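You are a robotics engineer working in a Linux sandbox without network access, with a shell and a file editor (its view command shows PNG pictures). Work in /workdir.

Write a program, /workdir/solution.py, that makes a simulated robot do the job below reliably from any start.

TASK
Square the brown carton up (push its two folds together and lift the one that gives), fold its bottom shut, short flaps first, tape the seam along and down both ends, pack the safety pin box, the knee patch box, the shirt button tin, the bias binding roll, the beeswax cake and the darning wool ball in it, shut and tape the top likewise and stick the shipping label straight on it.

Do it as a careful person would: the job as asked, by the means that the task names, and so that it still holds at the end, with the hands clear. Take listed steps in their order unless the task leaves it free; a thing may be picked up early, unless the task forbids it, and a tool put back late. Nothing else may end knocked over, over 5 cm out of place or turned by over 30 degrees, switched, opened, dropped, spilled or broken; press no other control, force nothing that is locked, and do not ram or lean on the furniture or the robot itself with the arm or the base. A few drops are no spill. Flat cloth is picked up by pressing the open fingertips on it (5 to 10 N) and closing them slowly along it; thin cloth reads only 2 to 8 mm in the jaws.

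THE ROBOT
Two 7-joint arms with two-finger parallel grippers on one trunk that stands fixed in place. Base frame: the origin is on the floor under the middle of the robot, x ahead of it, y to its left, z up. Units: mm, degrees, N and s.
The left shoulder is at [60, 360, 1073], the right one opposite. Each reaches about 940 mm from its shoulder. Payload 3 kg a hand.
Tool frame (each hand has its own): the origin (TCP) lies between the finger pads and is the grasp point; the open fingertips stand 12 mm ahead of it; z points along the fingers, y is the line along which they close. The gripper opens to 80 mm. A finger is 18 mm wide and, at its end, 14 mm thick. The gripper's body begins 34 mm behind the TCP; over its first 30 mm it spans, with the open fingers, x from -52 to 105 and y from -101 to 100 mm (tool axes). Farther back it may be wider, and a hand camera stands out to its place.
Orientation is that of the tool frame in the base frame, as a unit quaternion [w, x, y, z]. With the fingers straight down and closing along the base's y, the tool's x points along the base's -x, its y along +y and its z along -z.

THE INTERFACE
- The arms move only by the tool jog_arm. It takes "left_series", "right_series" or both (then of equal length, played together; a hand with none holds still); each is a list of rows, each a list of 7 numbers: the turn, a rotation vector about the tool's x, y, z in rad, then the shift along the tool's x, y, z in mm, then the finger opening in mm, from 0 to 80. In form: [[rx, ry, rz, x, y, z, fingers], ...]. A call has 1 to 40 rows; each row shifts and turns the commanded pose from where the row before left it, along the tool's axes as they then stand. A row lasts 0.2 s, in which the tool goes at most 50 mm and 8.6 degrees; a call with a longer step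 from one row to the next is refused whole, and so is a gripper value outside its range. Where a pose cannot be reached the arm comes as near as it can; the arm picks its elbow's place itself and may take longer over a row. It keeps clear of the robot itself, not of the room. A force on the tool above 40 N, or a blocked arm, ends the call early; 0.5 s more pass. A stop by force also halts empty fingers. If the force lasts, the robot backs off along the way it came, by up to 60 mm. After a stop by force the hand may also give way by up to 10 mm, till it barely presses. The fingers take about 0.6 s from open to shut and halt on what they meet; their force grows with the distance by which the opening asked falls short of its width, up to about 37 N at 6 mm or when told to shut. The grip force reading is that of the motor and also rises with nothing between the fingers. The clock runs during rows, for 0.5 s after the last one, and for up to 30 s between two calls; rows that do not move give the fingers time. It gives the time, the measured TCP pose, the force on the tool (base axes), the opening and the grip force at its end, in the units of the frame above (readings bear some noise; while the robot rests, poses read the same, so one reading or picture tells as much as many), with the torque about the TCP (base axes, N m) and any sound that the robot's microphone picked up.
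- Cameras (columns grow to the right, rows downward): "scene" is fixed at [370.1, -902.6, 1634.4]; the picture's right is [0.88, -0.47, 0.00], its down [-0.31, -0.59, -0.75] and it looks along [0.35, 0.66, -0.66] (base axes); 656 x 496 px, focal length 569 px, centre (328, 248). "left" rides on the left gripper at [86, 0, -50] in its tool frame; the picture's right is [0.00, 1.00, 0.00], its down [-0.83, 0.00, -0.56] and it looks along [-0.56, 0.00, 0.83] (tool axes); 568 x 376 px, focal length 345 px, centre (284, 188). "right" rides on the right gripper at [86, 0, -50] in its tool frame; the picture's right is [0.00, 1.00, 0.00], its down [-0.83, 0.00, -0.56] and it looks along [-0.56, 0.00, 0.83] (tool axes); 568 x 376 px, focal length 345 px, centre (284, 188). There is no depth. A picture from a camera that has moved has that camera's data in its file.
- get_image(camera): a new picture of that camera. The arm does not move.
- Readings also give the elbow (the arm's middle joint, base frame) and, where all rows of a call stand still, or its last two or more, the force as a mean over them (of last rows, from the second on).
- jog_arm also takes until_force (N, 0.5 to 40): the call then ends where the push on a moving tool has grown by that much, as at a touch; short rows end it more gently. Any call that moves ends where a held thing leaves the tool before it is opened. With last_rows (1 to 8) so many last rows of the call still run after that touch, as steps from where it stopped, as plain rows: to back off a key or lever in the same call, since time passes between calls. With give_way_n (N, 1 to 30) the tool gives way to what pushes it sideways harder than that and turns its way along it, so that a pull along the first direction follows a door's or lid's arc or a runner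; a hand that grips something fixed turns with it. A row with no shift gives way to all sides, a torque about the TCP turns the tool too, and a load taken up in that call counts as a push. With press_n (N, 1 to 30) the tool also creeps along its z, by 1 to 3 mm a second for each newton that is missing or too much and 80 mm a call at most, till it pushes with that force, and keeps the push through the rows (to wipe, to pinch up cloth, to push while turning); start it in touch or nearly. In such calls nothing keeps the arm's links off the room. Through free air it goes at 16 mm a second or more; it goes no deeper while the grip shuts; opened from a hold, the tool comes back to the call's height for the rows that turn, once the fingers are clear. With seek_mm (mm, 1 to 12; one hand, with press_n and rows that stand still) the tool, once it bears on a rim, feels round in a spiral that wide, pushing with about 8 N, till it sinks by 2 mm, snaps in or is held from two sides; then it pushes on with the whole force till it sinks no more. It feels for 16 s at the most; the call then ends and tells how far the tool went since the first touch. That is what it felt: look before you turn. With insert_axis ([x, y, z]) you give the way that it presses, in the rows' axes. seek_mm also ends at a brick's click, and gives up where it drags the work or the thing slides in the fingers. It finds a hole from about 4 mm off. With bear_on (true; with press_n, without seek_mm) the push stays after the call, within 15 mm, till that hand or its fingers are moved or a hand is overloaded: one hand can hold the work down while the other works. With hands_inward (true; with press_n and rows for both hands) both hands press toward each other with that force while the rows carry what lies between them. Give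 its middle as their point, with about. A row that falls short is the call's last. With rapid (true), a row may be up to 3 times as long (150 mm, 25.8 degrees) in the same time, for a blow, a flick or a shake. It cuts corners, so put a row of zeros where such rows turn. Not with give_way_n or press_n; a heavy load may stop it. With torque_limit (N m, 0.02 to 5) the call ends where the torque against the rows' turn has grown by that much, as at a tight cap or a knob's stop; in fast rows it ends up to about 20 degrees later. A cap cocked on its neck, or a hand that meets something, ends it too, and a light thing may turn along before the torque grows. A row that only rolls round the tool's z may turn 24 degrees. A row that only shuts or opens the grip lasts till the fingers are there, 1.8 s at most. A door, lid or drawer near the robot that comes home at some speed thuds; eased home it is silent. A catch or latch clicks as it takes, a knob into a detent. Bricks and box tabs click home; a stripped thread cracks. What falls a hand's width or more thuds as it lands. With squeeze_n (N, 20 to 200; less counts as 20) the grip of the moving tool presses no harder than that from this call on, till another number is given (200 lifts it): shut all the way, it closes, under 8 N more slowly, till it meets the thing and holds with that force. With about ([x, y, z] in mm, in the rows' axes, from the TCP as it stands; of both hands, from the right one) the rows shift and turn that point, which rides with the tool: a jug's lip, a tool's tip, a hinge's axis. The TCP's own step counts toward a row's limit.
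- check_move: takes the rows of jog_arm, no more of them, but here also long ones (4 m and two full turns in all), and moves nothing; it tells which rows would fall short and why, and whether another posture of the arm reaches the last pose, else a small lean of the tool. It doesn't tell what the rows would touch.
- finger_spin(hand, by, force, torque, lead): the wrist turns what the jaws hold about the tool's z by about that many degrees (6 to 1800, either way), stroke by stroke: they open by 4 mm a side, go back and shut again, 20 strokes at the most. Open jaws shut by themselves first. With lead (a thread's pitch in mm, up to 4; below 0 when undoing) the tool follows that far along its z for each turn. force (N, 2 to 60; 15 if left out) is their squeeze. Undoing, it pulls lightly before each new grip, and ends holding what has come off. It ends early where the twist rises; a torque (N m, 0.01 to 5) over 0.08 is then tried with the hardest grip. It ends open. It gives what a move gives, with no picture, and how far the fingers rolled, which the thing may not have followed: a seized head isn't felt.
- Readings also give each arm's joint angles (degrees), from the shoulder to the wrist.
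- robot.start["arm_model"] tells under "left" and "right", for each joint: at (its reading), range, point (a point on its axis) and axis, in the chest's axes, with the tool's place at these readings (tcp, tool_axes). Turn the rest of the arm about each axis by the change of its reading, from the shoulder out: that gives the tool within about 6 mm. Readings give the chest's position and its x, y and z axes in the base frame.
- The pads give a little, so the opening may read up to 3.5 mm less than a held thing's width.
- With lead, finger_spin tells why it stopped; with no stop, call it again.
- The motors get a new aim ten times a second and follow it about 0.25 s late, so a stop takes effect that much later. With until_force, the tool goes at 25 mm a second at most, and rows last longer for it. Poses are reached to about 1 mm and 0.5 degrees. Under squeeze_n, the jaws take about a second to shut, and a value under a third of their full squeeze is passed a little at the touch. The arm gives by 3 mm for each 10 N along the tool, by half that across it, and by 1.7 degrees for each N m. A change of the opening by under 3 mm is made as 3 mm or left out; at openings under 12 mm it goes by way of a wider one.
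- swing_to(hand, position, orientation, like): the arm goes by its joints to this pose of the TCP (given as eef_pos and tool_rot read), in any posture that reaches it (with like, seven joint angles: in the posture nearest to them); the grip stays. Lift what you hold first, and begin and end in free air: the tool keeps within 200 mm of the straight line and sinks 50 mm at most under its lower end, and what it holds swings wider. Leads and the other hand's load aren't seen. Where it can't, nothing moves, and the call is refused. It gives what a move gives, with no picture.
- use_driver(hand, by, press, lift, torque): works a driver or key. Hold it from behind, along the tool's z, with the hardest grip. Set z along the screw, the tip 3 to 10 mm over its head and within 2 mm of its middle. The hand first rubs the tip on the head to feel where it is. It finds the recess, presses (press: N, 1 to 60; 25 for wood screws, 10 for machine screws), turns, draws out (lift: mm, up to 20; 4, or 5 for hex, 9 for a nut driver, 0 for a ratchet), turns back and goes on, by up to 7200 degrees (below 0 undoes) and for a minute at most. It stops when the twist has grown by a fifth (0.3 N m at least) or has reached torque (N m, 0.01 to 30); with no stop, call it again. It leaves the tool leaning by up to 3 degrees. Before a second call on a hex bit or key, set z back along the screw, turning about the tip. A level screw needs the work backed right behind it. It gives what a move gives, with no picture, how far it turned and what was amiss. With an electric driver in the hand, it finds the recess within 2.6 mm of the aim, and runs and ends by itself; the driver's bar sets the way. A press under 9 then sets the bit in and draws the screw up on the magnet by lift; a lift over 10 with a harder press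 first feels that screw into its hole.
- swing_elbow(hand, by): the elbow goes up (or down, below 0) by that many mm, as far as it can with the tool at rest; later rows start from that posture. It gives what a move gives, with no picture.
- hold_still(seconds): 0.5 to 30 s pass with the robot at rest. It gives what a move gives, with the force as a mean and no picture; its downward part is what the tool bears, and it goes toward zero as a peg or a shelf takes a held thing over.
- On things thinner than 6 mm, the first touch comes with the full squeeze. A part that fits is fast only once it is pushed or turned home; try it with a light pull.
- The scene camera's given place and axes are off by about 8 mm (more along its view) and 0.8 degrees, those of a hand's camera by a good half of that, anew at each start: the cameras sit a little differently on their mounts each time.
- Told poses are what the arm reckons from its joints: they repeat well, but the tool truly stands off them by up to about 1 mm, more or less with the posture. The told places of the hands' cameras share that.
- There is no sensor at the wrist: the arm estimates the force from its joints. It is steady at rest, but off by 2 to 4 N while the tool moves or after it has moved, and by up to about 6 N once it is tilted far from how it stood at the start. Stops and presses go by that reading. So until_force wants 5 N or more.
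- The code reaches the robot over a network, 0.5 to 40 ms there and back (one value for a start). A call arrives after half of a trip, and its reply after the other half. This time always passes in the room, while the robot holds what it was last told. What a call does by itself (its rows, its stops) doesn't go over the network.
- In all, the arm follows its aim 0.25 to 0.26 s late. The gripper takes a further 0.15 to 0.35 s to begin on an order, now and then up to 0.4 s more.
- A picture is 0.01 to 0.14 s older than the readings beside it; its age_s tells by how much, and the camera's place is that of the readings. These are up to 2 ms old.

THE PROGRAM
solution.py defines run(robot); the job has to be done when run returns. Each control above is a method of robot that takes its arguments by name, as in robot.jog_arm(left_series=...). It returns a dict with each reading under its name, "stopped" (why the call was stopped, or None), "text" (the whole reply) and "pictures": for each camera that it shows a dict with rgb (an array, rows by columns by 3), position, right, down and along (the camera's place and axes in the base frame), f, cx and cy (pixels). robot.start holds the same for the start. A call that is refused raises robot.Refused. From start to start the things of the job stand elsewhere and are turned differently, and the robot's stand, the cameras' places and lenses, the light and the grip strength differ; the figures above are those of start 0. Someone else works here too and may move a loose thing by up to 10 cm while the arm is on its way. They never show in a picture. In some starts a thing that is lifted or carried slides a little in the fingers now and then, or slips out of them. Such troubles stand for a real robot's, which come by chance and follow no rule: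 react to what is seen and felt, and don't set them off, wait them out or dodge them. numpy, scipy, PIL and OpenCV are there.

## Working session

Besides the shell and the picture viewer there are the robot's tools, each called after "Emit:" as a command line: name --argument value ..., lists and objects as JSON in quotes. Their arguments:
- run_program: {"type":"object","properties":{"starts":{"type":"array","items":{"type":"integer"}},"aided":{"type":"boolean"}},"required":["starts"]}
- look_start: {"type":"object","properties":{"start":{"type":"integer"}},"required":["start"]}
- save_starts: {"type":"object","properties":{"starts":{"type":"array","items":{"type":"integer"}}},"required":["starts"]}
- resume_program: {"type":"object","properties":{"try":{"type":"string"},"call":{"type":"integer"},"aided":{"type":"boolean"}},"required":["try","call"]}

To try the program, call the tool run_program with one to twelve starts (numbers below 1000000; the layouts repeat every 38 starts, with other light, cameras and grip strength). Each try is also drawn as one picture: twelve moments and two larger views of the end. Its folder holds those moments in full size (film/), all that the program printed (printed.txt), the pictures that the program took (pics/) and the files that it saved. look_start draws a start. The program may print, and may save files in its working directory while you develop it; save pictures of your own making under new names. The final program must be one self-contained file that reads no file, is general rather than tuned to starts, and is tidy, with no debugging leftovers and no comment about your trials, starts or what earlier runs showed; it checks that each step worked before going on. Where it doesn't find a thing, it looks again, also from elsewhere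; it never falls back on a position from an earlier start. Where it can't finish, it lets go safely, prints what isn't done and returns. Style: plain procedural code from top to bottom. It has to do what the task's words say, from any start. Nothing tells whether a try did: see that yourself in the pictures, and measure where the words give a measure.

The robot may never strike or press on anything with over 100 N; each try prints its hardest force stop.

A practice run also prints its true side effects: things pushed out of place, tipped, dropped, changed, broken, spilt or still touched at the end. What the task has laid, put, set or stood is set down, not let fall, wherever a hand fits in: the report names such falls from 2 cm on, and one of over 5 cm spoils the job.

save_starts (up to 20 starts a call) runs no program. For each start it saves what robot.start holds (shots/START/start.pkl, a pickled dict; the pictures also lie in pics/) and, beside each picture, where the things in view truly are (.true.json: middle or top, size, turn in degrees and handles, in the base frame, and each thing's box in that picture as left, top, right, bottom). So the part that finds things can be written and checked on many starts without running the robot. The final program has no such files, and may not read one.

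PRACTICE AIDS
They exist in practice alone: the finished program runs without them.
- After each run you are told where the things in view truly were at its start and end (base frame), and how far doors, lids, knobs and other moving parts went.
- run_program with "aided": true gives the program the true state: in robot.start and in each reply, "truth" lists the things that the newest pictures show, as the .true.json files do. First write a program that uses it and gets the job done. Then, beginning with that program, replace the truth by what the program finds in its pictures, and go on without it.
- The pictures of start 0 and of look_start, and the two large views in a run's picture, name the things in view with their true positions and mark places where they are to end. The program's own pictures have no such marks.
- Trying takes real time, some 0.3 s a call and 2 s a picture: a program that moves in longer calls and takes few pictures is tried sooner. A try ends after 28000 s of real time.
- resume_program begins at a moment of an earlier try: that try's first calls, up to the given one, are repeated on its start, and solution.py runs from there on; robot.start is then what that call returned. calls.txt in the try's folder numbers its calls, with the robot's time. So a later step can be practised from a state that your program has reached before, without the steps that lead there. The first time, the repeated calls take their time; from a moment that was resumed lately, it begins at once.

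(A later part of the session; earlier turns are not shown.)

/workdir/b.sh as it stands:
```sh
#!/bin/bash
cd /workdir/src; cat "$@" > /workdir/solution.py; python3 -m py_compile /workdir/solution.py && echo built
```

```bash
cd /workdir && ls -la . src dev && wc -l src/* && cat mk.sh ex.sh l.sh
```

```text
.:
total 148
drwxr-xr-x  11 agent agent  4096 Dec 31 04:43 .
drwxr-xr-x  22 root  root   4096 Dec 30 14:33 ..
drwx------   3 agent agent  4096 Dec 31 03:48 .config
drwxr-xr-x   2 agent agent  4096 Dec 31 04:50 __pycache__
-rwxr-xr-x   1 agent agent   119 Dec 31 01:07 b.sh
-rwxr-xr-x   1 agent agent   829 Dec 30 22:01 crop.sh
drwxr-xr-x   3 agent agent  4096 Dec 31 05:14 dev
-rwxr-xr-x   1 agent agent   358 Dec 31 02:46 ex.sh
-rwxr-xr-x   1 agent agent   380 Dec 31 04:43 l.sh
-rwxr-xr-x   1 agent agent   382 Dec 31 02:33 lg.sh
-rwxr-xr-x   1 agent agent   490 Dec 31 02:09 mk.sh
drwxr-xr-x   2 agent agent  4096 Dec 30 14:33 pics
drwxr-xr-x 104 agent agent  4096 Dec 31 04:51 runs
drwxr-xr-x  40 agent agent  4096 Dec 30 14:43 shots
-rw-r--r--   1 agent agent 75659 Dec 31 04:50 solution.py
drwxr-xr-x   2 agent agent  4096 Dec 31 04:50 src
drwxr-xr-x   2 agent agent  4096 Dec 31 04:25 src_v1
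drwxr-xr-x   3 agent agent  4096 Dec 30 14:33 start0
-rwxr-xr-x   1 agent agent   224 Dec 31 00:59 two.sh

dev:
total 364
drwxr-xr-x  3 agent agent 4096 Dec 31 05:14 .
drwxr-xr-x 11 agent agent 4096 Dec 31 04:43 ..
drwxr-xr-x  2 agent agent 4096 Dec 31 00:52 __pycache__
-rw-r--r--  1 agent agent 2708 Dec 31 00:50 caps.py
-rw-r--r--  1 agent agent 2018 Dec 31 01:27 colours.py
-rw-r--r--  1 agent agent 2510 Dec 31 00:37 cross.py
-rw-r--r--  1 agent agent  990 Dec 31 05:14 cross10.py
-rw-r--r--  1 agent agent 1339 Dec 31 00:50 cross2.py
-rw-r--r--  1 agent agent 1758 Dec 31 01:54 cross3.py
-rw-r--r--  1 agent agent 1953 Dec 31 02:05 cross4.py
-rw-r--r--  1 agent agent 1488 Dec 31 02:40 cross5.py
-rw-r--r--  1 agent agent 1954 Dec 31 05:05 cross6.py
-rw-r--r--  1 agent agent 1247 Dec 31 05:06 cross7.py
-rw-r--r--  1 agent agent 1252 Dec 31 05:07 cross8.py
-rw-r--r--  1 agent agent 2178 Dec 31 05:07 cross9.py
-rw-r--r--  1 agent agent 9526 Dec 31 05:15 dry.py
-rw-r--r--  1 agent agent 1034 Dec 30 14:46 e1.py
-rw-r--r--  1 agent agent 1507 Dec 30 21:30 e10.py
-rw-r--r--  1 agent agent 1175 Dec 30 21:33 e11.py
-rw-r--r--  1 agent agent  711 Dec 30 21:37 e12.py
-rw-r--r--  1 agent agent 1170 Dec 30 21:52 e13.py
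-rw-r--r--  1 agent agent 1274 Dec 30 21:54 e14.py
-rw-r--r--  1 agent agent 1329 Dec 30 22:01 e15.py
-rw-r--r--  1 agent agent 2397 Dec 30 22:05 e16.py
-rw-r--r--  1 agent agent 2356 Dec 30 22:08 e17.py
-rw-r--r--  1 agent agent 1701 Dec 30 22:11 e18.py
-rw-r--r--  1 agent agent 1273 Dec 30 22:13 e19.py
-rw-r--r--  1 agent agent 1123 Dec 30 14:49 e2.py
-rw-r--r--  1 agent agent 1231 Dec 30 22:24 e20.py
-rw-r--r--  1 agent agent  793 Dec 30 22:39 e21.py
-rw-r--r--  1 agent agent  688 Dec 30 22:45 e22.py
-rw-r--r--  1 agent agent 1336 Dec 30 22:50 e23.py
-rw-r--r--  1 agent agent 1159 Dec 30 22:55 e24.py
-rw-r--r--  1 agent agent 1668 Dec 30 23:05 e25.py
-rw-r--r--  1 agent agent  968 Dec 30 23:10 e26.py
-rw-r--r--  1 agent agent 1013 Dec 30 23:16 e27.py
-rw-r--r--  1 agent agent 1076 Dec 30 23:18 e28.py
-rw-r--r--  1 agent agent 1281 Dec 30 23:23 e29.py
-rw-r--r--  1 agent agent 1051 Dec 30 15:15 e3.py
-rw-r--r--  1 agent agent  886 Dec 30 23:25 e30.py
-rw-r--r--  1 agent agent  966 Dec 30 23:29 e31.py
-rw-r--r--  1 agent agent 1726 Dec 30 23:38 e32.py
-rw-r--r--  1 agent agent 1589 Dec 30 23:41 e33.py
-rw-r--r--  1 agent agent 2790 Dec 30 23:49 e34.py
-rw-r--r--  1 agent agent 2108 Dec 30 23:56 e35.py
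-rw-r--r--  1 agent agent 3278 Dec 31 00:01 e36.py
-rw-r--r--  1 agent agent 4419 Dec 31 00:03 e37.py
-rw-r--r--  1 agent agent 1472 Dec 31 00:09 e38.py
-rw-r--r--  1 agent agent 2248 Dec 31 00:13 e39.py
-rw-r--r--  1 agent agent 1091 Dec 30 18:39 e4.py
-rw-r--r--  1 agent agent 1631 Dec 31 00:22 e40.py
-rw-r--r--  1 agent agent  526 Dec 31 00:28 e41.py
-rw-r--r--  1 agent agent 1851 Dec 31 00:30 e42.py
-rw-r--r--  1 agent agent  751 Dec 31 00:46 e43.py
-rw-r--r--  1 agent agent  939 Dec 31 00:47 e44.py
-rw-r--r--  1 agent agent 2390 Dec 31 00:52 e45.py
-rw-r--r--  1 agent agent 1013 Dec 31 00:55 e46.py
-rw-r--r--  1 agent agent 1257 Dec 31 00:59 e47.py
-rw-r--r--  1 agent agent 1358 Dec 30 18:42 e5.py
-rw-r--r--  1 agent agent 1181 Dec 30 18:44 e6.py
-rw-r--r--  1 agent agent 2230 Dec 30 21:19 e7.py
-rw-r--r--  1 agent agent 2505 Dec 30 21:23 e8.py
-rw-r--r--  1 agent agent 2412 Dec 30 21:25 e9.py
-rw-r--r--  1 agent agent  604 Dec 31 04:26 ed.py
-rw-r--r--  1 agent agent   91 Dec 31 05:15 edges.pkl
-rw-r--r--  1 agent agent  924 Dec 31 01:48 elb.py
-rw-r--r--  1 agent agent  776 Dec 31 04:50 f1.py
-rw-r--r--  1 agent agent 1423 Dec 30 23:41 fit0.py
-rw-r--r--  1 agent agent 1232 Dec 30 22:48 gapcalc.py
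-rw-r--r--  1 agent agent 3130 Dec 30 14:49 kin.py
-rw-r--r--  1 agent agent 1026 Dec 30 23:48 lanes.py
-rw-r--r--  1 agent agent 1987 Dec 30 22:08 layouts.py
-rw-r--r--  1 agent agent 8454 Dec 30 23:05 lib0.py
-rw-r--r--  1 agent agent 1159 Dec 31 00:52 lib1.py
-rw-r--r--  1 agent agent  411 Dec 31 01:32 mkedges.py
-rw-r--r--  1 agent agent  730 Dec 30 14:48 mont.py
-rw-r--r--  1 agent agent 1022 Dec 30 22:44 plan_view.py
-rw-r--r--  1 agent agent 1170 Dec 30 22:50 post.py
-rw-r--r--  1 agent agent  456 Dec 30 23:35 reach.py
-rw-r--r--  1 agent agent 1209 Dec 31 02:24 sw1.py
-rw-r--r--  1 agent agent  996 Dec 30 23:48 th.py
-rw-r--r--  1 agent agent 1031 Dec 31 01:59 track.py
-rw-r--r--  1 agent agent 2903 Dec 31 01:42 tv.py
-rw-r--r--  1 agent agent 1011 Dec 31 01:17 views.py
-rw-r--r--  1 agent agent 1756 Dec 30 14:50 vis.py
-rw-r--r--  1 agent agent  731 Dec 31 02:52 x1.py

src:
total 96
drwxr-xr-x  2 agent agent  4096 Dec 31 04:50 .
drwxr-xr-x 11 agent agent  4096 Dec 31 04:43 ..
-rw-r--r--  1 agent agent 11691 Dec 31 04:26 a_core.py
-rw-r--r--  1 agent agent 12087 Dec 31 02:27 b_vision.py
-rw-r--r--  1 agent agent  5644 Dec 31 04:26 c_find.py
-rw-r--r--  1 agent agent 27420 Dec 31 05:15 d_job.py
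-rw-r--r--  1 agent agent 12387 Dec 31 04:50 dev_cfg.py
-rw-r--r--  1 agent agent  3762 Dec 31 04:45 dev_log.py
-rw-r--r--  1 agent agent  1739 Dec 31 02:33 dev_run.py
-rw-r--r--  1 agent agent  1164 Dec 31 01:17 dev_survey.py
  285 src/a_core.py
  213 src/b_vision.py
  123 src/c_find.py
  624 src/d_job.py
    3 src/dev_cfg.py
   55 src/dev_log.py
   27 src/dev_run.py
   19 src/dev_survey.py
 1349 total
#!/bin/bash
# usage: mk.sh [LAST] [RUNDIR STEP]
cd /workdir
python3 - "$@" <<'P'
import sys, base64, pickle
a = sys.argv[1:]; last = int(a[0]) if a else 99; res = None
if len(a) > 1:
    raw = open(f"runs/{a[1]}/step{a[2]}.pkl", "rb").read(); res = base64.b64encode(raw).decode(); print("resume", a[1], "call", pickle.loads(raw)[2])
open("src/dev_cfg.py", "w").write(f"\nLAST = {last}\nRESUME = {res!r}\n")
P
./b.sh a_core.py b_vision.py c_find.py d_job.py dev_log.py dev_cfg.py dev_run.py
#!/bin/bash
# usage: ex.sh FILE RUNDIR STEP CALL   (FILE in dev/, defines experiment())
cd /workdir; ./mk.sh 99 $2 $3 >/dev/null
cat dev/$1 >> solution.py
cat >> solution.py <<P

STEPS = [("x", lambda: None)] * $3 + [("experiment", lambda: (DEV.update(n=$4), state.update(aim={h: pose(h) for h in HANDS}), experiment()))]
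P
python3 -m py_compile solution.py
#!/bin/bash
# usage: l.sh RUN [first] [last] [width]
cd /workdir; d=$(ls -d runs/$1 | tail -1)
awk -v a=${2:-0} -v b=${3:-99999} '{ if (match($0, /^\[[0-9]+\]/)) n = substr($0, 2, RLENGTH - 2) + 0; if (n >= a && n <= b) print }' $d/log.txt | sed 's/ jog t=/ /; s/ swi t=/ SW /; s/ BWk=178//; s/heard: //; s/\(rip, \)\{2,\}/rip+ /' | grep -v "run:[0-9]* photo" | cut -c1-${4:-190}
```

```bash
cd /workdir && cat src/a_core.py
```

```text
"""Squares a flat carton up, shuts and tapes its bottom, packs it, shuts and tapes its top and labels it.

Units are mm, degrees and N. A pose is (position, rotation matrix) in the base frame, a waypoint is a pose
with an optional finger opening, and a place is (x, y, yaw) of a thing on the bench.
"""
import itertools
import math

import cv2
import numpy as np
from scipy import ndimage
from scipy.optimize import least_squares
from scipy.spatial.transform import Rotation

X, Y, Z = np.eye(3)
HANDS = ("left", "right")
SIDE = {"left": 1, "right": -1}
SHOULDER = {hand: np.array([60.0, 360 * SIDE[hand], 1073]) for hand in HANDS}

BENCH = 880.0
TRAY_FLOOR = BENCH + 5
LABEL_LEVEL = BENCH + 75
BOTTOM_HINGE, BOTTOM = BENCH + 163.5, BENCH + 168     # short flaps' creases and the shut face, bottom up
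TOP_HINGE, TOP = BENCH + 91.5, BENCH + 95             # the same, upright

# Points and directions in the tool frame
TIP = np.array([0.0, 0.0, 12.0])
TIP_EDGE = np.array([-9.0, 0.0, 12.0])                # the fingertips' edge away from the camera
ROLLER = np.array([-185.5, -31.5, 14.5])              # the held tape gun's roller
CAMERA_AT = np.array([86.0, 0.0, -50.0])
CAMERA_ALONG = np.array([-0.563, 0.0, 0.8265])

ROUND = range(0, 360, 10)
ITEMS = {   # grips: the directions, in the item's axes, along which the fingers may lie, and its width between them
    "safety pin box": dict(height=22, stack=1, grips=[(0, 44), (90, 62), (180, 44), (270, 62)]),
    "knee patch box": dict(height=26, stack=-1, grips=[(0, 48), (90, 66), (180, 48), (270, 66)]),
    "shirt button tin": dict(height=24, stack=1, grips=[(yaw, 50) for yaw in ROUND]),
    "bias binding roll": dict(height=28, stack=-1, grips=[(yaw, 50) for yaw in ROUND]),
    "beeswax cake": dict(height=22, stack=-1, grips=[(yaw, 42) for yaw in range(30, 360, 60)]),
    "darning wool ball": dict(height=32, stack=1, grips=[(yaw, 52) for yaw in ROUND]),
}

CELL = 4                                              # the map of the bench that pictures are laid on
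MAP_X, MAP_Y = np.arange(300, 1040, CELL), np.arange(-800, 720, CELL)

state = {}


class Trouble(Exception):
    """A step did not work."""


def need(condition, otherwise):
    if not condition:
        raise Trouble(otherwise)


# ---------------------------------------------------------------- geometry

def sin(degrees):
    return math.sin(math.radians(degrees))


def cos(degrees):
    return math.cos(math.radians(degrees))


def vec(*numbers):
    return np.array(numbers, float)


def unit(v):
    return v / np.linalg.norm(v)


def heading(yaw):
    return vec(cos(yaw), sin(yaw), 0)


def yaw_of(v):
    return math.degrees(math.atan2(v[1], v[0]))


def wrap(angle, period=360):
    return (angle + period / 2) % period - period / 2


def turn(axis, degrees):
    return Rotation.from_rotvec(unit(axis) * math.radians(degrees)).as_matrix()


def spot(place, x, y, z):
    """The point at x, y in a place's own axes, at height z."""
    return vec(place[0], place[1], z) + heading(place[2]) * x + heading(place[2] + 90) * y


def sides(place):
    """A place's x and y axes. A carton's x runs across it, away from the robot, and its y along it, to the left."""
    return heading(place[2]), heading(place[2] + 90)


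def axes(z, x):
    """The tool's orientation with these z and x axes."""
    return np.column_stack([x, np.cross(z, x), z])


def lean(toward, degrees, camera=-1):
    """Fingers down and leaning toward a level direction, the camera on that side (1) or on the other (-1)."""
    return axes(toward * sin(degrees) - Z * cos(degrees), camera * (toward * cos(degrees) + Z * sin(degrees)))


def put(local, point, R, *opening):
    """The waypoint that puts a point of the tool frame at a point of the room."""
    return (point - R @ np.asarray(local, float), R, *opening)


def shifted(waypoint, by):
    return (waypoint[0] + by, *waypoint[1:])


def at_height(waypoint, z):
    return shifted(waypoint, Z * (z - waypoint[0][2]))


# ---------------------------------------------------------------- moving the arms

def begin(robot):
    state.clear()
    state.update(robot=robot, reading=robot.start, chest=np.array(robot.start["chest position"], float))
    state["model"] = {hand: {key: np.array(value, float) for key, value in robot.start["arm_model"][hand].items()}
                      for hand in HANDS}
    state["aim"] = {hand: pose(hand) for hand in HANDS}
    state["opening"] = {hand: 80.0 for hand in HANDS}
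    state["mount"] = {hand: np.zeros(6) for hand in HANDS}
    state.update(flaps=np.zeros(4), holding=None)


def pose(hand):
    w, x, y, z = state["reading"][hand + "_tool_rot"]
    return np.array(state["reading"][hand + "_eef_pos"], float), Rotation.from_quat([x, y, z, w]).as_matrix()


def aim(hand):
    return state["aim"][hand]


def force(hand):
    return np.array(state["reading"][hand + "_ft_force"], float)


def gap(hand):
    return state["reading"][hand + "_finger_gap"]


def joints(hand):
    return np.array(state["reading"][hand + "_joint angles"], float)


def heard(sound):
    return sound in state["sounds"]


def row_steps(ways, mm, deg, starts):
    """Cuts the hands' ways into rows of at most mm and deg, keeping the hands in step from waypoint to waypoint."""
    steps = {hand: [(*starts[hand][:2], state["opening"][hand])] for hand in ways}
    for i in range(max(map(len, ways.values()))):
        legs, count = {}, 1
        for hand, way in ways.items():
            p, R, opening = steps[hand][-1]
            goal = way[min(i, len(way) - 1)]
            spin = Rotation.from_matrix(R.T @ goal[1]).as_rotvec()
            legs[hand] = p, R, goal[0] - p, spin, goal[2] if len(goal) > 2 else opening
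            count = max(count, math.ceil(np.linalg.norm(goal[0] - p) / mm), math.ceil(np.degrees(np.linalg.norm(spin)) / deg))
        for hand, (p, R, shift, spin, opening) in legs.items():
            steps[hand] += [(p + shift * k / count, R @ Rotation.from_rotvec(spin * k / count).as_matrix(), opening)
                            for k in range(1, count + 1)]
    return steps


def move(left=None, right=None, mm=35.0, deg=7.0, **options):
    """Moves the hands through lists of waypoints. Returns False where until_force ended the move early."""
    steps = row_steps({hand: way for hand, way in zip(HANDS, (left, right)) if way}, mm, deg, state["aim"])
    state["sounds"] = ""
    for first in range(1, len(next(iter(steps.values()))), 40):
        series = {}
        for hand, way in steps.items():
            part = [aim(hand)] + way[first:first + 40]
            series[hand + "_series"] = [
                [float(v) for v in (*Rotation.from_matrix(a[1].T @ b[1]).as_rotvec(), *(a[1].T @ (b[0] - a[0])), b[2])]
                for a, b in zip(part, part[1:])]
            state["aim"][hand], state["opening"][hand] = part[-1][:2], part[-1][2]
        reading = state["reading"] = state["robot"].jog_arm(**series, **options)
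        state["sounds"] += "".join(line for line in reading["text"].splitlines() if line.startswith("heard"))
        if reading["stopped"]:
            state["aim"] = {hand: pose(hand) for hand in HANDS}
            need("as was asked" in reading["stopped"], "a move was stopped: " + reading["stopped"])
            return False
        if "out of reach" in reading["text"]:
            short = [hand for hand in steps if hand + " hand out of reach" in reading["text"]]
            shortfall = max(np.linalg.norm(aim(hand)[0] - pose(hand)[0]) for hand in short)
            state["aim"].update({hand: pose(hand) for hand in short})
            need(shortfall < 12, "a pose was out of reach")
    return True


def fingers(hand, opening, **options):
    move(**{hand: [(*aim(hand), opening)] * (4 if opening else 1)}, **options)


def arm_shape(hand, angles, goal):
    """How far the tool is from a pose at these joint angles, how each joint changes that, and the elbow's inward swing."""
    model = state["model"][hand]
    turns = Rotation.from_rotvec(model["axis"] * np.radians(angles - model["at"])[:, None]).as_matrix()
    R, shift, points, spindles = np.eye(3), state["chest"], [], []
    for joint_turn, point, axis in zip(turns, model["point"], model["axis"]):
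        points.append(R @ point + shift)
        spindles.append(R @ axis)
        R = R @ joint_turn
        shift = points[-1] - R @ point
    tcp, points, spindles = R @ model["tcp"] + shift, np.array(points), np.array(spindles)
    miss = np.r_[tcp - goal[0], 200 * Rotation.from_matrix(R @ model["tool_axes"].T @ goal[1].T).as_rotvec()]
    slope = np.radians(np.hstack([np.cross(spindles, tcp - points), 200 * spindles]).T)
    reach, upper_arm = unit(points[5] - points[1]), points[3] - points[1]
    up = unit(Z - reach * reach[2])
    return miss, slope, math.degrees(math.atan2(SIDE[hand] * upper_arm @ np.cross(reach, up), upper_arm @ up))


def postures(hand, goal, elbow):
    """Sets of joint angles that reach a pose with the elbow near that swing."""
    low, high = state["model"][hand]["range"].T

    def misses(angles):
        miss, _, swung = arm_shape(hand, angles, goal)
        return np.r_[miss, wrap(swung - elbow) / 20, (angles - (low + high) / 2) / 500]

    bearing = yaw_of(goal[0] - 200 * goal[1][:, 2] - SHOULDER[hand]) * -SIDE[hand]
    found = []
    for twist, roll in itertools.product((-100, 0, 100), (-130, 40)):
        seed = np.clip(vec(bearing, 15, 0, 95, twist, 70, roll), low + 9, high - 9)
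        fit = least_squares(misses, seed, bounds=(low + 8, high - 8), ftol=1e-4, max_nfev=40)
        mirrored = np.r_[wrap(fit.x[0] + 180), -fit.x[1], wrap(fit.x[2] + 180), fit.x[3:]]
        for angles in (fit.x, mirrored):
            if np.linalg.norm(fit.fun[:6]) < 2 and all(np.abs(angles - other).max() > 5 for other in found):
                found.append(angles)
    return found


def comfort(hand, angles, way, elbow):
    """How well a posture suits a way: joints that stay clear of their stops, an elbow that ends near its swing."""
    low, high = state["model"][hand]["range"].T
    room, travel = 25, np.abs(angles - joints(hand))[:3].max()
    for goal in row_steps({hand: way}, 25, 6, {hand: way[0]})[hand]:
        for _ in range(2):
            miss, slope, swung = arm_shape(hand, angles, goal)
            angles = angles - slope.T @ np.linalg.solve(slope @ slope.T + 0.02 * np.eye(6), miss)
        room = min(room, *(angles - low), *(high - angles), 30 - 3 * np.linalg.norm(miss))
    return room - abs(wrap(swung - elbow)) / 4 - travel / 30


def swing(hand, goal, then=(), elbow=0):
    """Takes a hand through free air to a pose by its joints, in a posture that suits the way it then has to go."""
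    choices = []
    for change in (0, 25, -25, 50, -50):
        choices += [(comfort(hand, angles, [goal, *then], elbow), list(angles)) for angles in postures(hand, goal, elbow + change)]
        if choices and max(choices)[0] > 12:
            break
    x, y, z, w = Rotation.from_matrix(goal[1]).as_quat()
    for _, angles in sorted(choices, reverse=True):
        try:
            state["reading"] = state["robot"].swing_to(hand=hand, position=goal[0].tolist(), orientation=[w, x, y, z], like=angles)
        except state["robot"].Refused:
            continue
        state["aim"][hand] = goal[:2]
        return need(not state["reading"]["stopped"], "a swing was stopped")
    raise Trouble("no posture reaches a pose")


def park(hand):
    swing(hand, (vec(420, 430 * SIDE[hand], 1230), lean(X, 0)))


def viewpoint(target, distance, R):
    """The pose with this orientation from which the hand's camera looks straight at a point."""
    return put(CAMERA_AT + CAMERA_ALONG * distance, target, R)
```

```bash
cd /workdir && cat src/b_vision.py src/c_find.py
```

```text
# ---------------------------------------------------------------- shapes, as lists of convex parts

def block(xs, ys, zs):
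    return np.array([(x, y, z) for x in xs for y in ys for z in zs], float)


def prism(x, y, radii, zs, corners=24):
    return np.array([(x + r * sin(a), y + r * cos(a), z) for r, z in zip(radii, zs) for a in np.arange(corners) * 360 / corners])


def placed(parts, place):
    """Takes parts from a thing's own axes, with heights over the bench, into the room."""
    return [part @ turn(Z, place[2]).T + vec(place[0], place[1], BENCH) for part in parts]


def carton_parts(form, shear, flaps):
    """The carton's twelve panels. The flaps at the end that is worked on lean in by their angles: near, right, far, left."""
    side = vec(sin(shear), -cos(shear), 0) * 150.5
    corners = [vec(-75.25, 110, 0), vec(-75.25, -110, 0)]
    corners += [corner + side for corner in corners[::-1]]
    other_end = 0 if form in ("flat", "lying", "sleeve", "bottom up") else 90
    parts = []
    for i, angle in enumerate(flaps):
        a, b = corners[i], corners[(i + 1) % 4]
        run, half = unit(b - a), (46, 42)[i % 2]
        outside = np.cross(run, Z)
        parts.append([end + Z * z + outside * t for end in (a, b) for z in (-half, half) for t in (0, 3.5)])
        for up, bend in ((Z, angle), (-Z, other_end)):
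            length, face = up * cos(bend) - outside * sin(bend), outside * cos(bend) + up * sin(bend)
            parts.append([end + up * half + length * r + face * t for end in (a + run * 2.5, b - run * 2.5)
                          for r in (0, 75) for t in (0, 3.5)])
    parts = np.array(parts)
    if form in ("flat", "lying"):
        return parts[..., ::-1] * (-1, 1, 1) + (0, 75, 78.75)
    if form == "on its side":
        return parts[..., ::-1] * (-1, 1, 1) + (0, 0, 78.75)
    return parts + Z * (121 if other_end == 0 else 49.5)


GUN_ROLL, GUN_ROLLER = prism(36.6, 9.1, (54.8, 54.8), (5, 54)), prism(140.2, -50, (13, 13), (5, 53), 12)
GUN_FRAME = np.vstack([block([127], [-44], (5, 54)), block([70], [52], (5, 54)), block([0], [-39], (0, 5)), block([135], [-49], (0, 5))])
GUN_HANDLE = block((-154, -94, -34), (-29, -7), (11, 47))
THINGS = {   # colour, parts, and the angle after which the thing looks the same again
    "safety pin box": ("red", [block((-31, 31), (-22, 22), (5, 27))], 180),
    "knee patch box": ("green", [block((-33, 33), (-24, 24), (5, 31))], 180),
    "shirt button tin": ("blue", [prism(0, 0, (23.5, 25), (5, 29))], 1),
    "bias binding roll": ("pink", [prism(0, 0, (24, 24.5), (5, 33))], 1),
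    "beeswax cake": ("yellow", [prism(0, 0, (24.5, 20.7), (5, 27), 6)], 60),
    "darning wool ball": ("grey", [prism(0, 0, (20, 26.5, 26.5, 20), (5, 15, 27, 37))], 1),
    "tray": ("brown", [block((-150, 150), (-100, 100), (0, 14))], 180),
    "tape gun": ("brown or black", [GUN_ROLL, GUN_ROLLER, GUN_FRAME], 360),
    "label": ("white", [block((-57, 57), (-38, 38), (75, 75.2))], 180),
    "flat carton": ("brown", [block((-121, 121), (-185, 185), (0, 10))], 180),
}


# ---------------------------------------------------------------- seeing

def photo(hand):
    """A picture from a hand's camera, with a mask for each colour that matters."""
    view = {key: np.asarray(value) for key, value in state["robot"].get_image(camera=hand)["pictures"][hand].items()}
    return coloured({**view, "hand": hand}, gap(hand))


def coloured(view, opening):
    smooth = cv2.GaussianBlur(view["rgb"].astype(np.float32) / 255, (0, 0), 0.7)
    hue, strength, light = cv2.split(cv2.cvtColor(smooth, cv2.COLOR_RGB2HSV))
    hue = (hue + 60) % 360 - 60
    rows, columns = np.indices(hue.shape)
    clear = (rows < 268) | (np.abs(columns - view["cx"]) < opening * 1.7 - 40)

    def tint(low, high, least):
        return (hue > low) & (hue < high) & (strength > least)

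    def solid(mask):
        return ndimage.binary_fill_holes(cv2.morphologyEx(mask.astype(np.uint8), cv2.MORPH_CLOSE, np.ones((5, 5))))

    bench = tint(135, 205, 0.09) & clear
    bench_hue, bench_light = (np.median(hue[bench]), np.median(light[bench])) if bench.sum() > 2000 else (170, 0.6)
    light /= bench_light
    brown, dark, white = tint(0, 75, 0.12), (light < 0.45) & clear, solid((strength < 0.15) & (light > 0.95))
    feeder = ndimage.binary_erosion((light < 0.72) & (strength < 0.28) & clear, iterations=3)
    masks = {"bench": bench, "brown": brown, "dark": dark, "brown or black": brown | dark,
             "red": solid(tint(-8, 14, 0.28)), "pink": solid(tint(-55, 10, 0.13) & (strength < 0.55)),
             "green": solid(ndimage.binary_opening(tint(75, bench_hue - 25, 0.13), np.ones((3, 3)))), "blue": solid(tint(205, 250, 0.3)),
             "yellow": solid(tint(33, 62, 0.64 - (hue - 35) / 60)), "grey": (strength < 0.22) & (light < 1.1),
             "white": ndimage.binary_propagation(white & ndimage.binary_dilation(feeder, iterations=8), mask=white)}
    return {**view, "clear": clear, "masks": {name: mask & clear for name, mask in masks.items()}}


def project(view, points, mount=None):
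    """Pixels of points in the room. mount is how far the camera is shifted (mm) and turned (degrees) on its hand."""
    mount = state["mount"][view["hand"]] if mount is None else mount
    seen = (points - view["position"]) @ np.column_stack([view["right"], view["down"], view["along"]]) - mount[:3]
    seen = seen - np.cross(np.radians(mount[3:]), seen)
    return seen[..., :2] / np.maximum(seen[..., 2:], 20) * view["f"] + (view["cx"] - 0.5, view["cy"] - 0.5)


def read(mask, pixels):
    return ndimage.map_coordinates(mask.astype(np.float32), [pixels[..., 1], pixels[..., 0]], order=1)


def top_view(views, colour, height):
    """A map of the bench at a height: 1 where the pictures show the colour, -1 where they show another, else 0."""
    cells = np.dstack([*np.meshgrid(MAP_X, MAP_Y, indexing="ij"), np.full((len(MAP_X), len(MAP_Y)), BENCH + height)])
    pixels = [project(view, cells) for view in views]
    seen = sum(read(view["clear"], at) for view, at in zip(views, pixels))
    shown = sum(read(view["masks"][colour], at) for view, at in zip(views, pixels))
    return ((2 * shown - seen) / np.maximum(seen, 1)).astype(np.float32)


def likely_places(name, views, near, within):
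    """Three places near a point at which a thing's footprint fits its colour, with none of that colour round it."""
    colour, parts, period = THINGS[name]
    chart = top_view(views, colour, parts[0][:, 2].max() - 4)
    half = int(np.linalg.norm(np.vstack(parts)[:, :2], axis=1).max() / CELL) + 6
    yaws, fits = np.arange(0, period, 6), []
    for yaw in yaws:
        inside = np.zeros((2 * half + 1,) * 2, np.uint8)
        for part in placed(parts, (0, 0, yaw)):
            cv2.fillConvexPoly(inside, cv2.convexHull(np.round(part[:, 1::-1] / CELL + half).astype(np.int32)), 1)
        rim = inside - cv2.erode(inside, np.ones((7, 7)))
        around = cv2.dilate(inside, np.ones((7, 7))) - inside
        pattern = (rim / rim.sum() - around / around.sum()).astype(np.float32)
        fits.append(cv2.filter2D(chart, -1, pattern, borderType=cv2.BORDER_CONSTANT))
    best, places = np.max(fits, axis=0), []
    best[np.hypot(MAP_X[:, None] - near[0], MAP_Y - near[1]) > within] = -9
    for _ in range(3):
        i, j = np.unravel_index(best.argmax(), best.shape)
        places.append(vec(MAP_X[i], MAP_Y[j], yaws[np.argmax([fit[i, j] for fit in fits])]))
        best[np.hypot(MAP_X[:, None] - MAP_X[i], MAP_Y - MAP_Y[j]) < 35] = -9
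    return places


def silhouette(view, parts):
    """Points on the outline that the parts make in a picture, as weights of their corners, and the outward normals."""
    pixels = [project(view, part) for part in parts]
    cover = np.zeros(view["clear"].shape, np.uint8)
    first, edges = 0, []
    for corners in pixels:
        hull = cv2.convexHull(corners.astype(np.float32), returnPoints=False).ravel()
        cv2.fillConvexPoly(cover, np.round(corners[hull] * 16).astype(np.int32), 1, shift=4)
        for a, b in zip(hull, np.roll(hull, -1)):
            step = corners[b] - corners[a]
            count = min(100, round(np.linalg.norm(step) / 5))
            edges += [(first + a, first + b, (k + 0.5) / count, *unit(vec(step[1], -step[0]))) for k in range(count)]
        first += len(corners)
    edges = np.array(edges).reshape(-1, 5)
    weights = np.zeros((len(edges), first))
    for end, share in ((0, 1 - edges[:, 2]), (1, edges[:, 2])):
        weights[np.arange(len(edges)), edges[:, end].astype(int)] = share
    points, normals = project(view, weights @ np.vstack(parts)), edges[:, 3:]
    keep = (read(cover, points + 2.5 * normals) < 0.1) & (read(view["clear"], points) > 0.9)
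    return weights[keep], normals[keep], points[keep]


def edge_offsets(view, colour, points, normals, reach):
    """How far along each normal the picture passes from the colour to its background; NaN where it does not."""
    steps = np.arange(-reach - 2, reach + 2.1, 0.5)
    pixels = points[:, None] + normals[:, None] * steps[:, None]
    inside = read(view["masks"][colour], pixels)
    outside = read(view["masks"]["bench"] if "brown" in colour else view["clear"] & ~view["masks"][colour], pixels)
    border = (outside[:, 4:-5] < 0.5) & (outside[:, 5:-4] >= 0.5) & (inside[:, :-9] > 0.5) & (outside[:, 9:] > 0.5)
    offsets = np.where(border, steps[4:-5] + 0.25, 1e3)
    nearest = offsets[np.arange(len(points)), np.abs(offsets).argmin(axis=1)]
    return np.where(nearest < 1e3, nearest, np.nan)


def fit_shape(shape, colour, guess, spread, views, calibrate=False):
    """Adjusts a shape's numbers till its outline lies on the pictures' edges. Returns them and the share that then does.

    With calibrate, the cameras' mounts are adjusted along with them."""
    count = len(guess)
    start = np.r_[guess, 0, np.zeros(12 * calibrate)]
    spread = np.r_[spread, 0.5, np.tile([3, 3, 3, 0.35, 0.35, 0.35], 2 * calibrate)]
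    x = start
    for reach in (30, 20, 12, 6, 3, 3):
        parts, targets, total, close = shape(x[:count]), [], 0, 0
        for view in views:
            weights, normals, points = silhouette(view, parts)
            offsets = edge_offsets(view, colour, points, normals, reach)
            found = np.isfinite(offsets)
            targets.append((view, weights[found], normals[found], points[found] + normals[found] * offsets[found, None]))
            near = np.abs(offsets - x[count]) < 2
            plain = sum(read(view["masks"]["bench"], points + normals * off) for off in (-4, 4)) > 0.5
            total, close = total + np.sum(near | plain | ("brown" not in colour)), close + near.sum()

        def misses(numbers):
            corners = np.vstack(shape(numbers[:count]))
            mounts = dict(zip(HANDS, numbers[count + 1:].reshape(-1, 6)))
            return np.concatenate([np.sum((project(view, weights @ corners, mounts.get(view["hand"])) - target) * normals, axis=1)
                                   + numbers[count] for view, weights, normals, target in targets])

        for _ in range(3):
            miss = misses(x)
            slope = np.column_stack([(misses(x + step) - miss) * 100 for step in np.diag(spread) / 100])
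            trust = 0.25 / (1 + (miss / (reach / 3)) ** 2)
            x = x - spread * np.linalg.solve(slope.T * trust @ slope + np.eye(len(x)), slope.T @ (trust * miss) + (x - start) / spread)
        if calibrate:
            state["mount"] = dict(zip(HANDS, x[count + 1:].reshape(2, 6)))
    return x[:count], close / max(total, 20)


def find_in(name, views, near, within):
    """A thing's place near a point as these pictures show it, or None."""
    colour, parts, period = THINGS[name]
    fits = [fit_shape(lambda x: placed(parts, x), colour, guess, (10, 10, 8 if period > 1 else 0.01), views)
            for guess in likely_places(name, views, near, within)]
    place, share = max(fits, key=lambda fit: fit[1])
    state["share"] = sorted([round(float(fit[1]), 2) for fit in fits])[::-1]
    return vec(*place[:2], wrap(place[2], period)) if share > 0.55 else None


# ---------------------------------------------------------------- finding things

def look_down(hand, x, y):
    swing(hand, viewpoint(vec(np.clip(x, 520, 780), y, BENCH), 480, lean(X, 34, 1)))
    return photo(hand)


def search(name, hand, near, within):
    """Looks for a thing from several places above the bench."""
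    for dx, dy in ((0, 0), (-120, 0), (120, 0), (0, 150), (0, -150)):
        place = find_in(name, [look_down(hand, near[0] + dx, near[1] + dy)], near, within)
        if place is not None:
            return place
    raise Trouble(f"the {name} was not found")


def has_moved(name, hand):
    """Finds a thing again, from where the hand is or else from above. Returns whether the hand has to aim anew."""
    before, place = state[name], find_in(name, [photo(hand)], state[name], 125)
    searched = place is None
    if searched:
        place = search(name, hand, before, 200)
    state[name] = vec(*place[:2], before[2] + wrap(place[2] - before[2], THINGS[name][2]))
    return searched or np.abs(state[name] - before).max() > 15


def still_there(name, hand):
    """Whether a thing, of which the hand's camera may see only a part, is where it was last found."""
    colour, parts, _ = THINGS[name]
    place, share = fit_shape(lambda x: placed(parts, x), colour, state[name], (10, 10, 2), [photo(hand)])
    log("   still", name, np.round(place - state[name], 1), round(share, 2))
    return share > 0.35 and np.linalg.norm(place[:2] - state[name][:2]) < 8


def bench_edge(views):
    """How far ahead the bench begins."""
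    chart = top_view(views, "bench", 0)
    share = (chart > 0).sum(axis=1) / np.maximum((chart != 0).sum(axis=1), 60)
    return MAP_X[np.convolve(share, np.repeat((1, -1), 10), "same")[MAP_X < 660].argmax()]


def slots_first(flat, views):
    """The flat carton's place, turned so that the slots in its upper layer lie left of its middle."""
    def darkness(y):
        lines = [placed([block((*range(-110, -54, 5), *range(55, 111, 5)), [y + off], [11])], flat)[0] for off in range(-8, 9)]
        return max(sum(read(view["masks"]["dark"], project(view, line)).sum() for view in views) for line in lines)

    return vec(*flat[:2], wrap(flat[2] + (0 if darkness(35) > darkness(-35) else 180)))


def find_flat(near):
    """Looks for the flat carton from above."""
    for dy in (0, -120, 120):
        views = [look_down("right", near[0] + dx, near[1] + dy) for dx in (90, -70)]
        flat = find_in("flat carton", views, near, 250)
        if flat is not None:
            flat, _, share = fit_carton(slots_first(flat, views), "flat", views)
            if share > 0.8:
                return flat
    raise Trouble("the flat carton was not found")


def survey():
    """Finds everything on the bench, and how each camera sits on its hand. Returns the flat carton's place."""
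    views = []
    for hand, ys in (("left", [290]), ("right", [-420, -70])):
        views += [look_down(hand, x, y) for y in ys for x in (760, 560)]
        park(hand)

    def locate(name, hand, near, within):
        state[name] = find_in(name, views[:6], near, within)
        if state[name] is None:
            state[name] = search(name, hand, near, within)
            park(hand)
        return state[name]

    flat = locate("flat carton", "left", (640, -50), 350)
    for hand in HANDS:
        for R in (lean(X, 34, 1), lean(-Y * SIDE[hand], 10), lean(X, 0)):
            swing(hand, viewpoint(spot(flat, 0, 0, BENCH), 420, R))
            views.append(photo(hand))
        park(hand)
    flat, _, share = fit_carton(slots_first(flat, views[6:]), "flat", views[6:], calibrate=True)
    need(share > 0.75, "the flat carton was not made out")
    state["edge"] = bench_edge(views)
    locate("tape gun", "right", (660, -370), 300)
    locate("label", "right", (600, -530), 300)
    tray = locate("tray", "left", (700, 280), 350)
    for name in ITEMS:
        locate(name, "left", tray, 170)
    return flat


def fit_carton(place, form, views, calibrate=False):
    """The carton's place and its walls' angle, and the share of its outline that fits. Open flaps' angles are kept."""
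    shear, give = {"flat": (2, 0.5), "lying": (32, 12), "sleeve": (32, 12)}.get(form, (90, 2))
    flaps, flap_give = {"open": (state["flaps"], 15), "bottom up": (88, 4), "shut": (88, 4)}.get(form, (0, 3))
    x, share = fit_shape(lambda x: placed(carton_parts(form, x[3], x[4:]), x), "brown", np.r_[place, shear, np.zeros(4) + flaps],
                         (12, 12, 6, give, *[flap_give] * 4), views, calibrate)
    if form == "open" and share > 0.6:
        state["flaps"] = x[4:]
    return x[:3], x[3], share


def find_carton(guess, form, hands):
    """Looks at the carton from where the hands are. Returns its place and its walls' angle."""
    views = [photo(hand) for hand in hands]
    place, shear, share = fit_carton(guess, form, views)
    if share < 0.8:
        others = [fit_carton(guess + (dx, dy, 0), form, views) for dx in range(-90, 91, 45) for dy in range(-90, 91, 45)]
        place, shear, share = fit_carton(max(others, key=lambda fit: fit[2])[0], form, views)
    need(share > 0.4, f"the carton was not found {form}")
    return place, shear


def look_at_carton(guess, form, hands):
    """Looks at the standing carton from the corners on the robot's side."""
    middle = spot(guess, 0, -60 if form == "sleeve" else 0, BENCH + (100 if form in ("sleeve", "bottom up") else 50))
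    for hand in sorted(hands, key=lambda hand: SIDE[hand] * aim(hand)[0][1]):
        swing(hand, viewpoint(middle, 430, lean(heading(-50 * SIDE[hand]), 10)))
    return find_carton(guess, form, hands)
```

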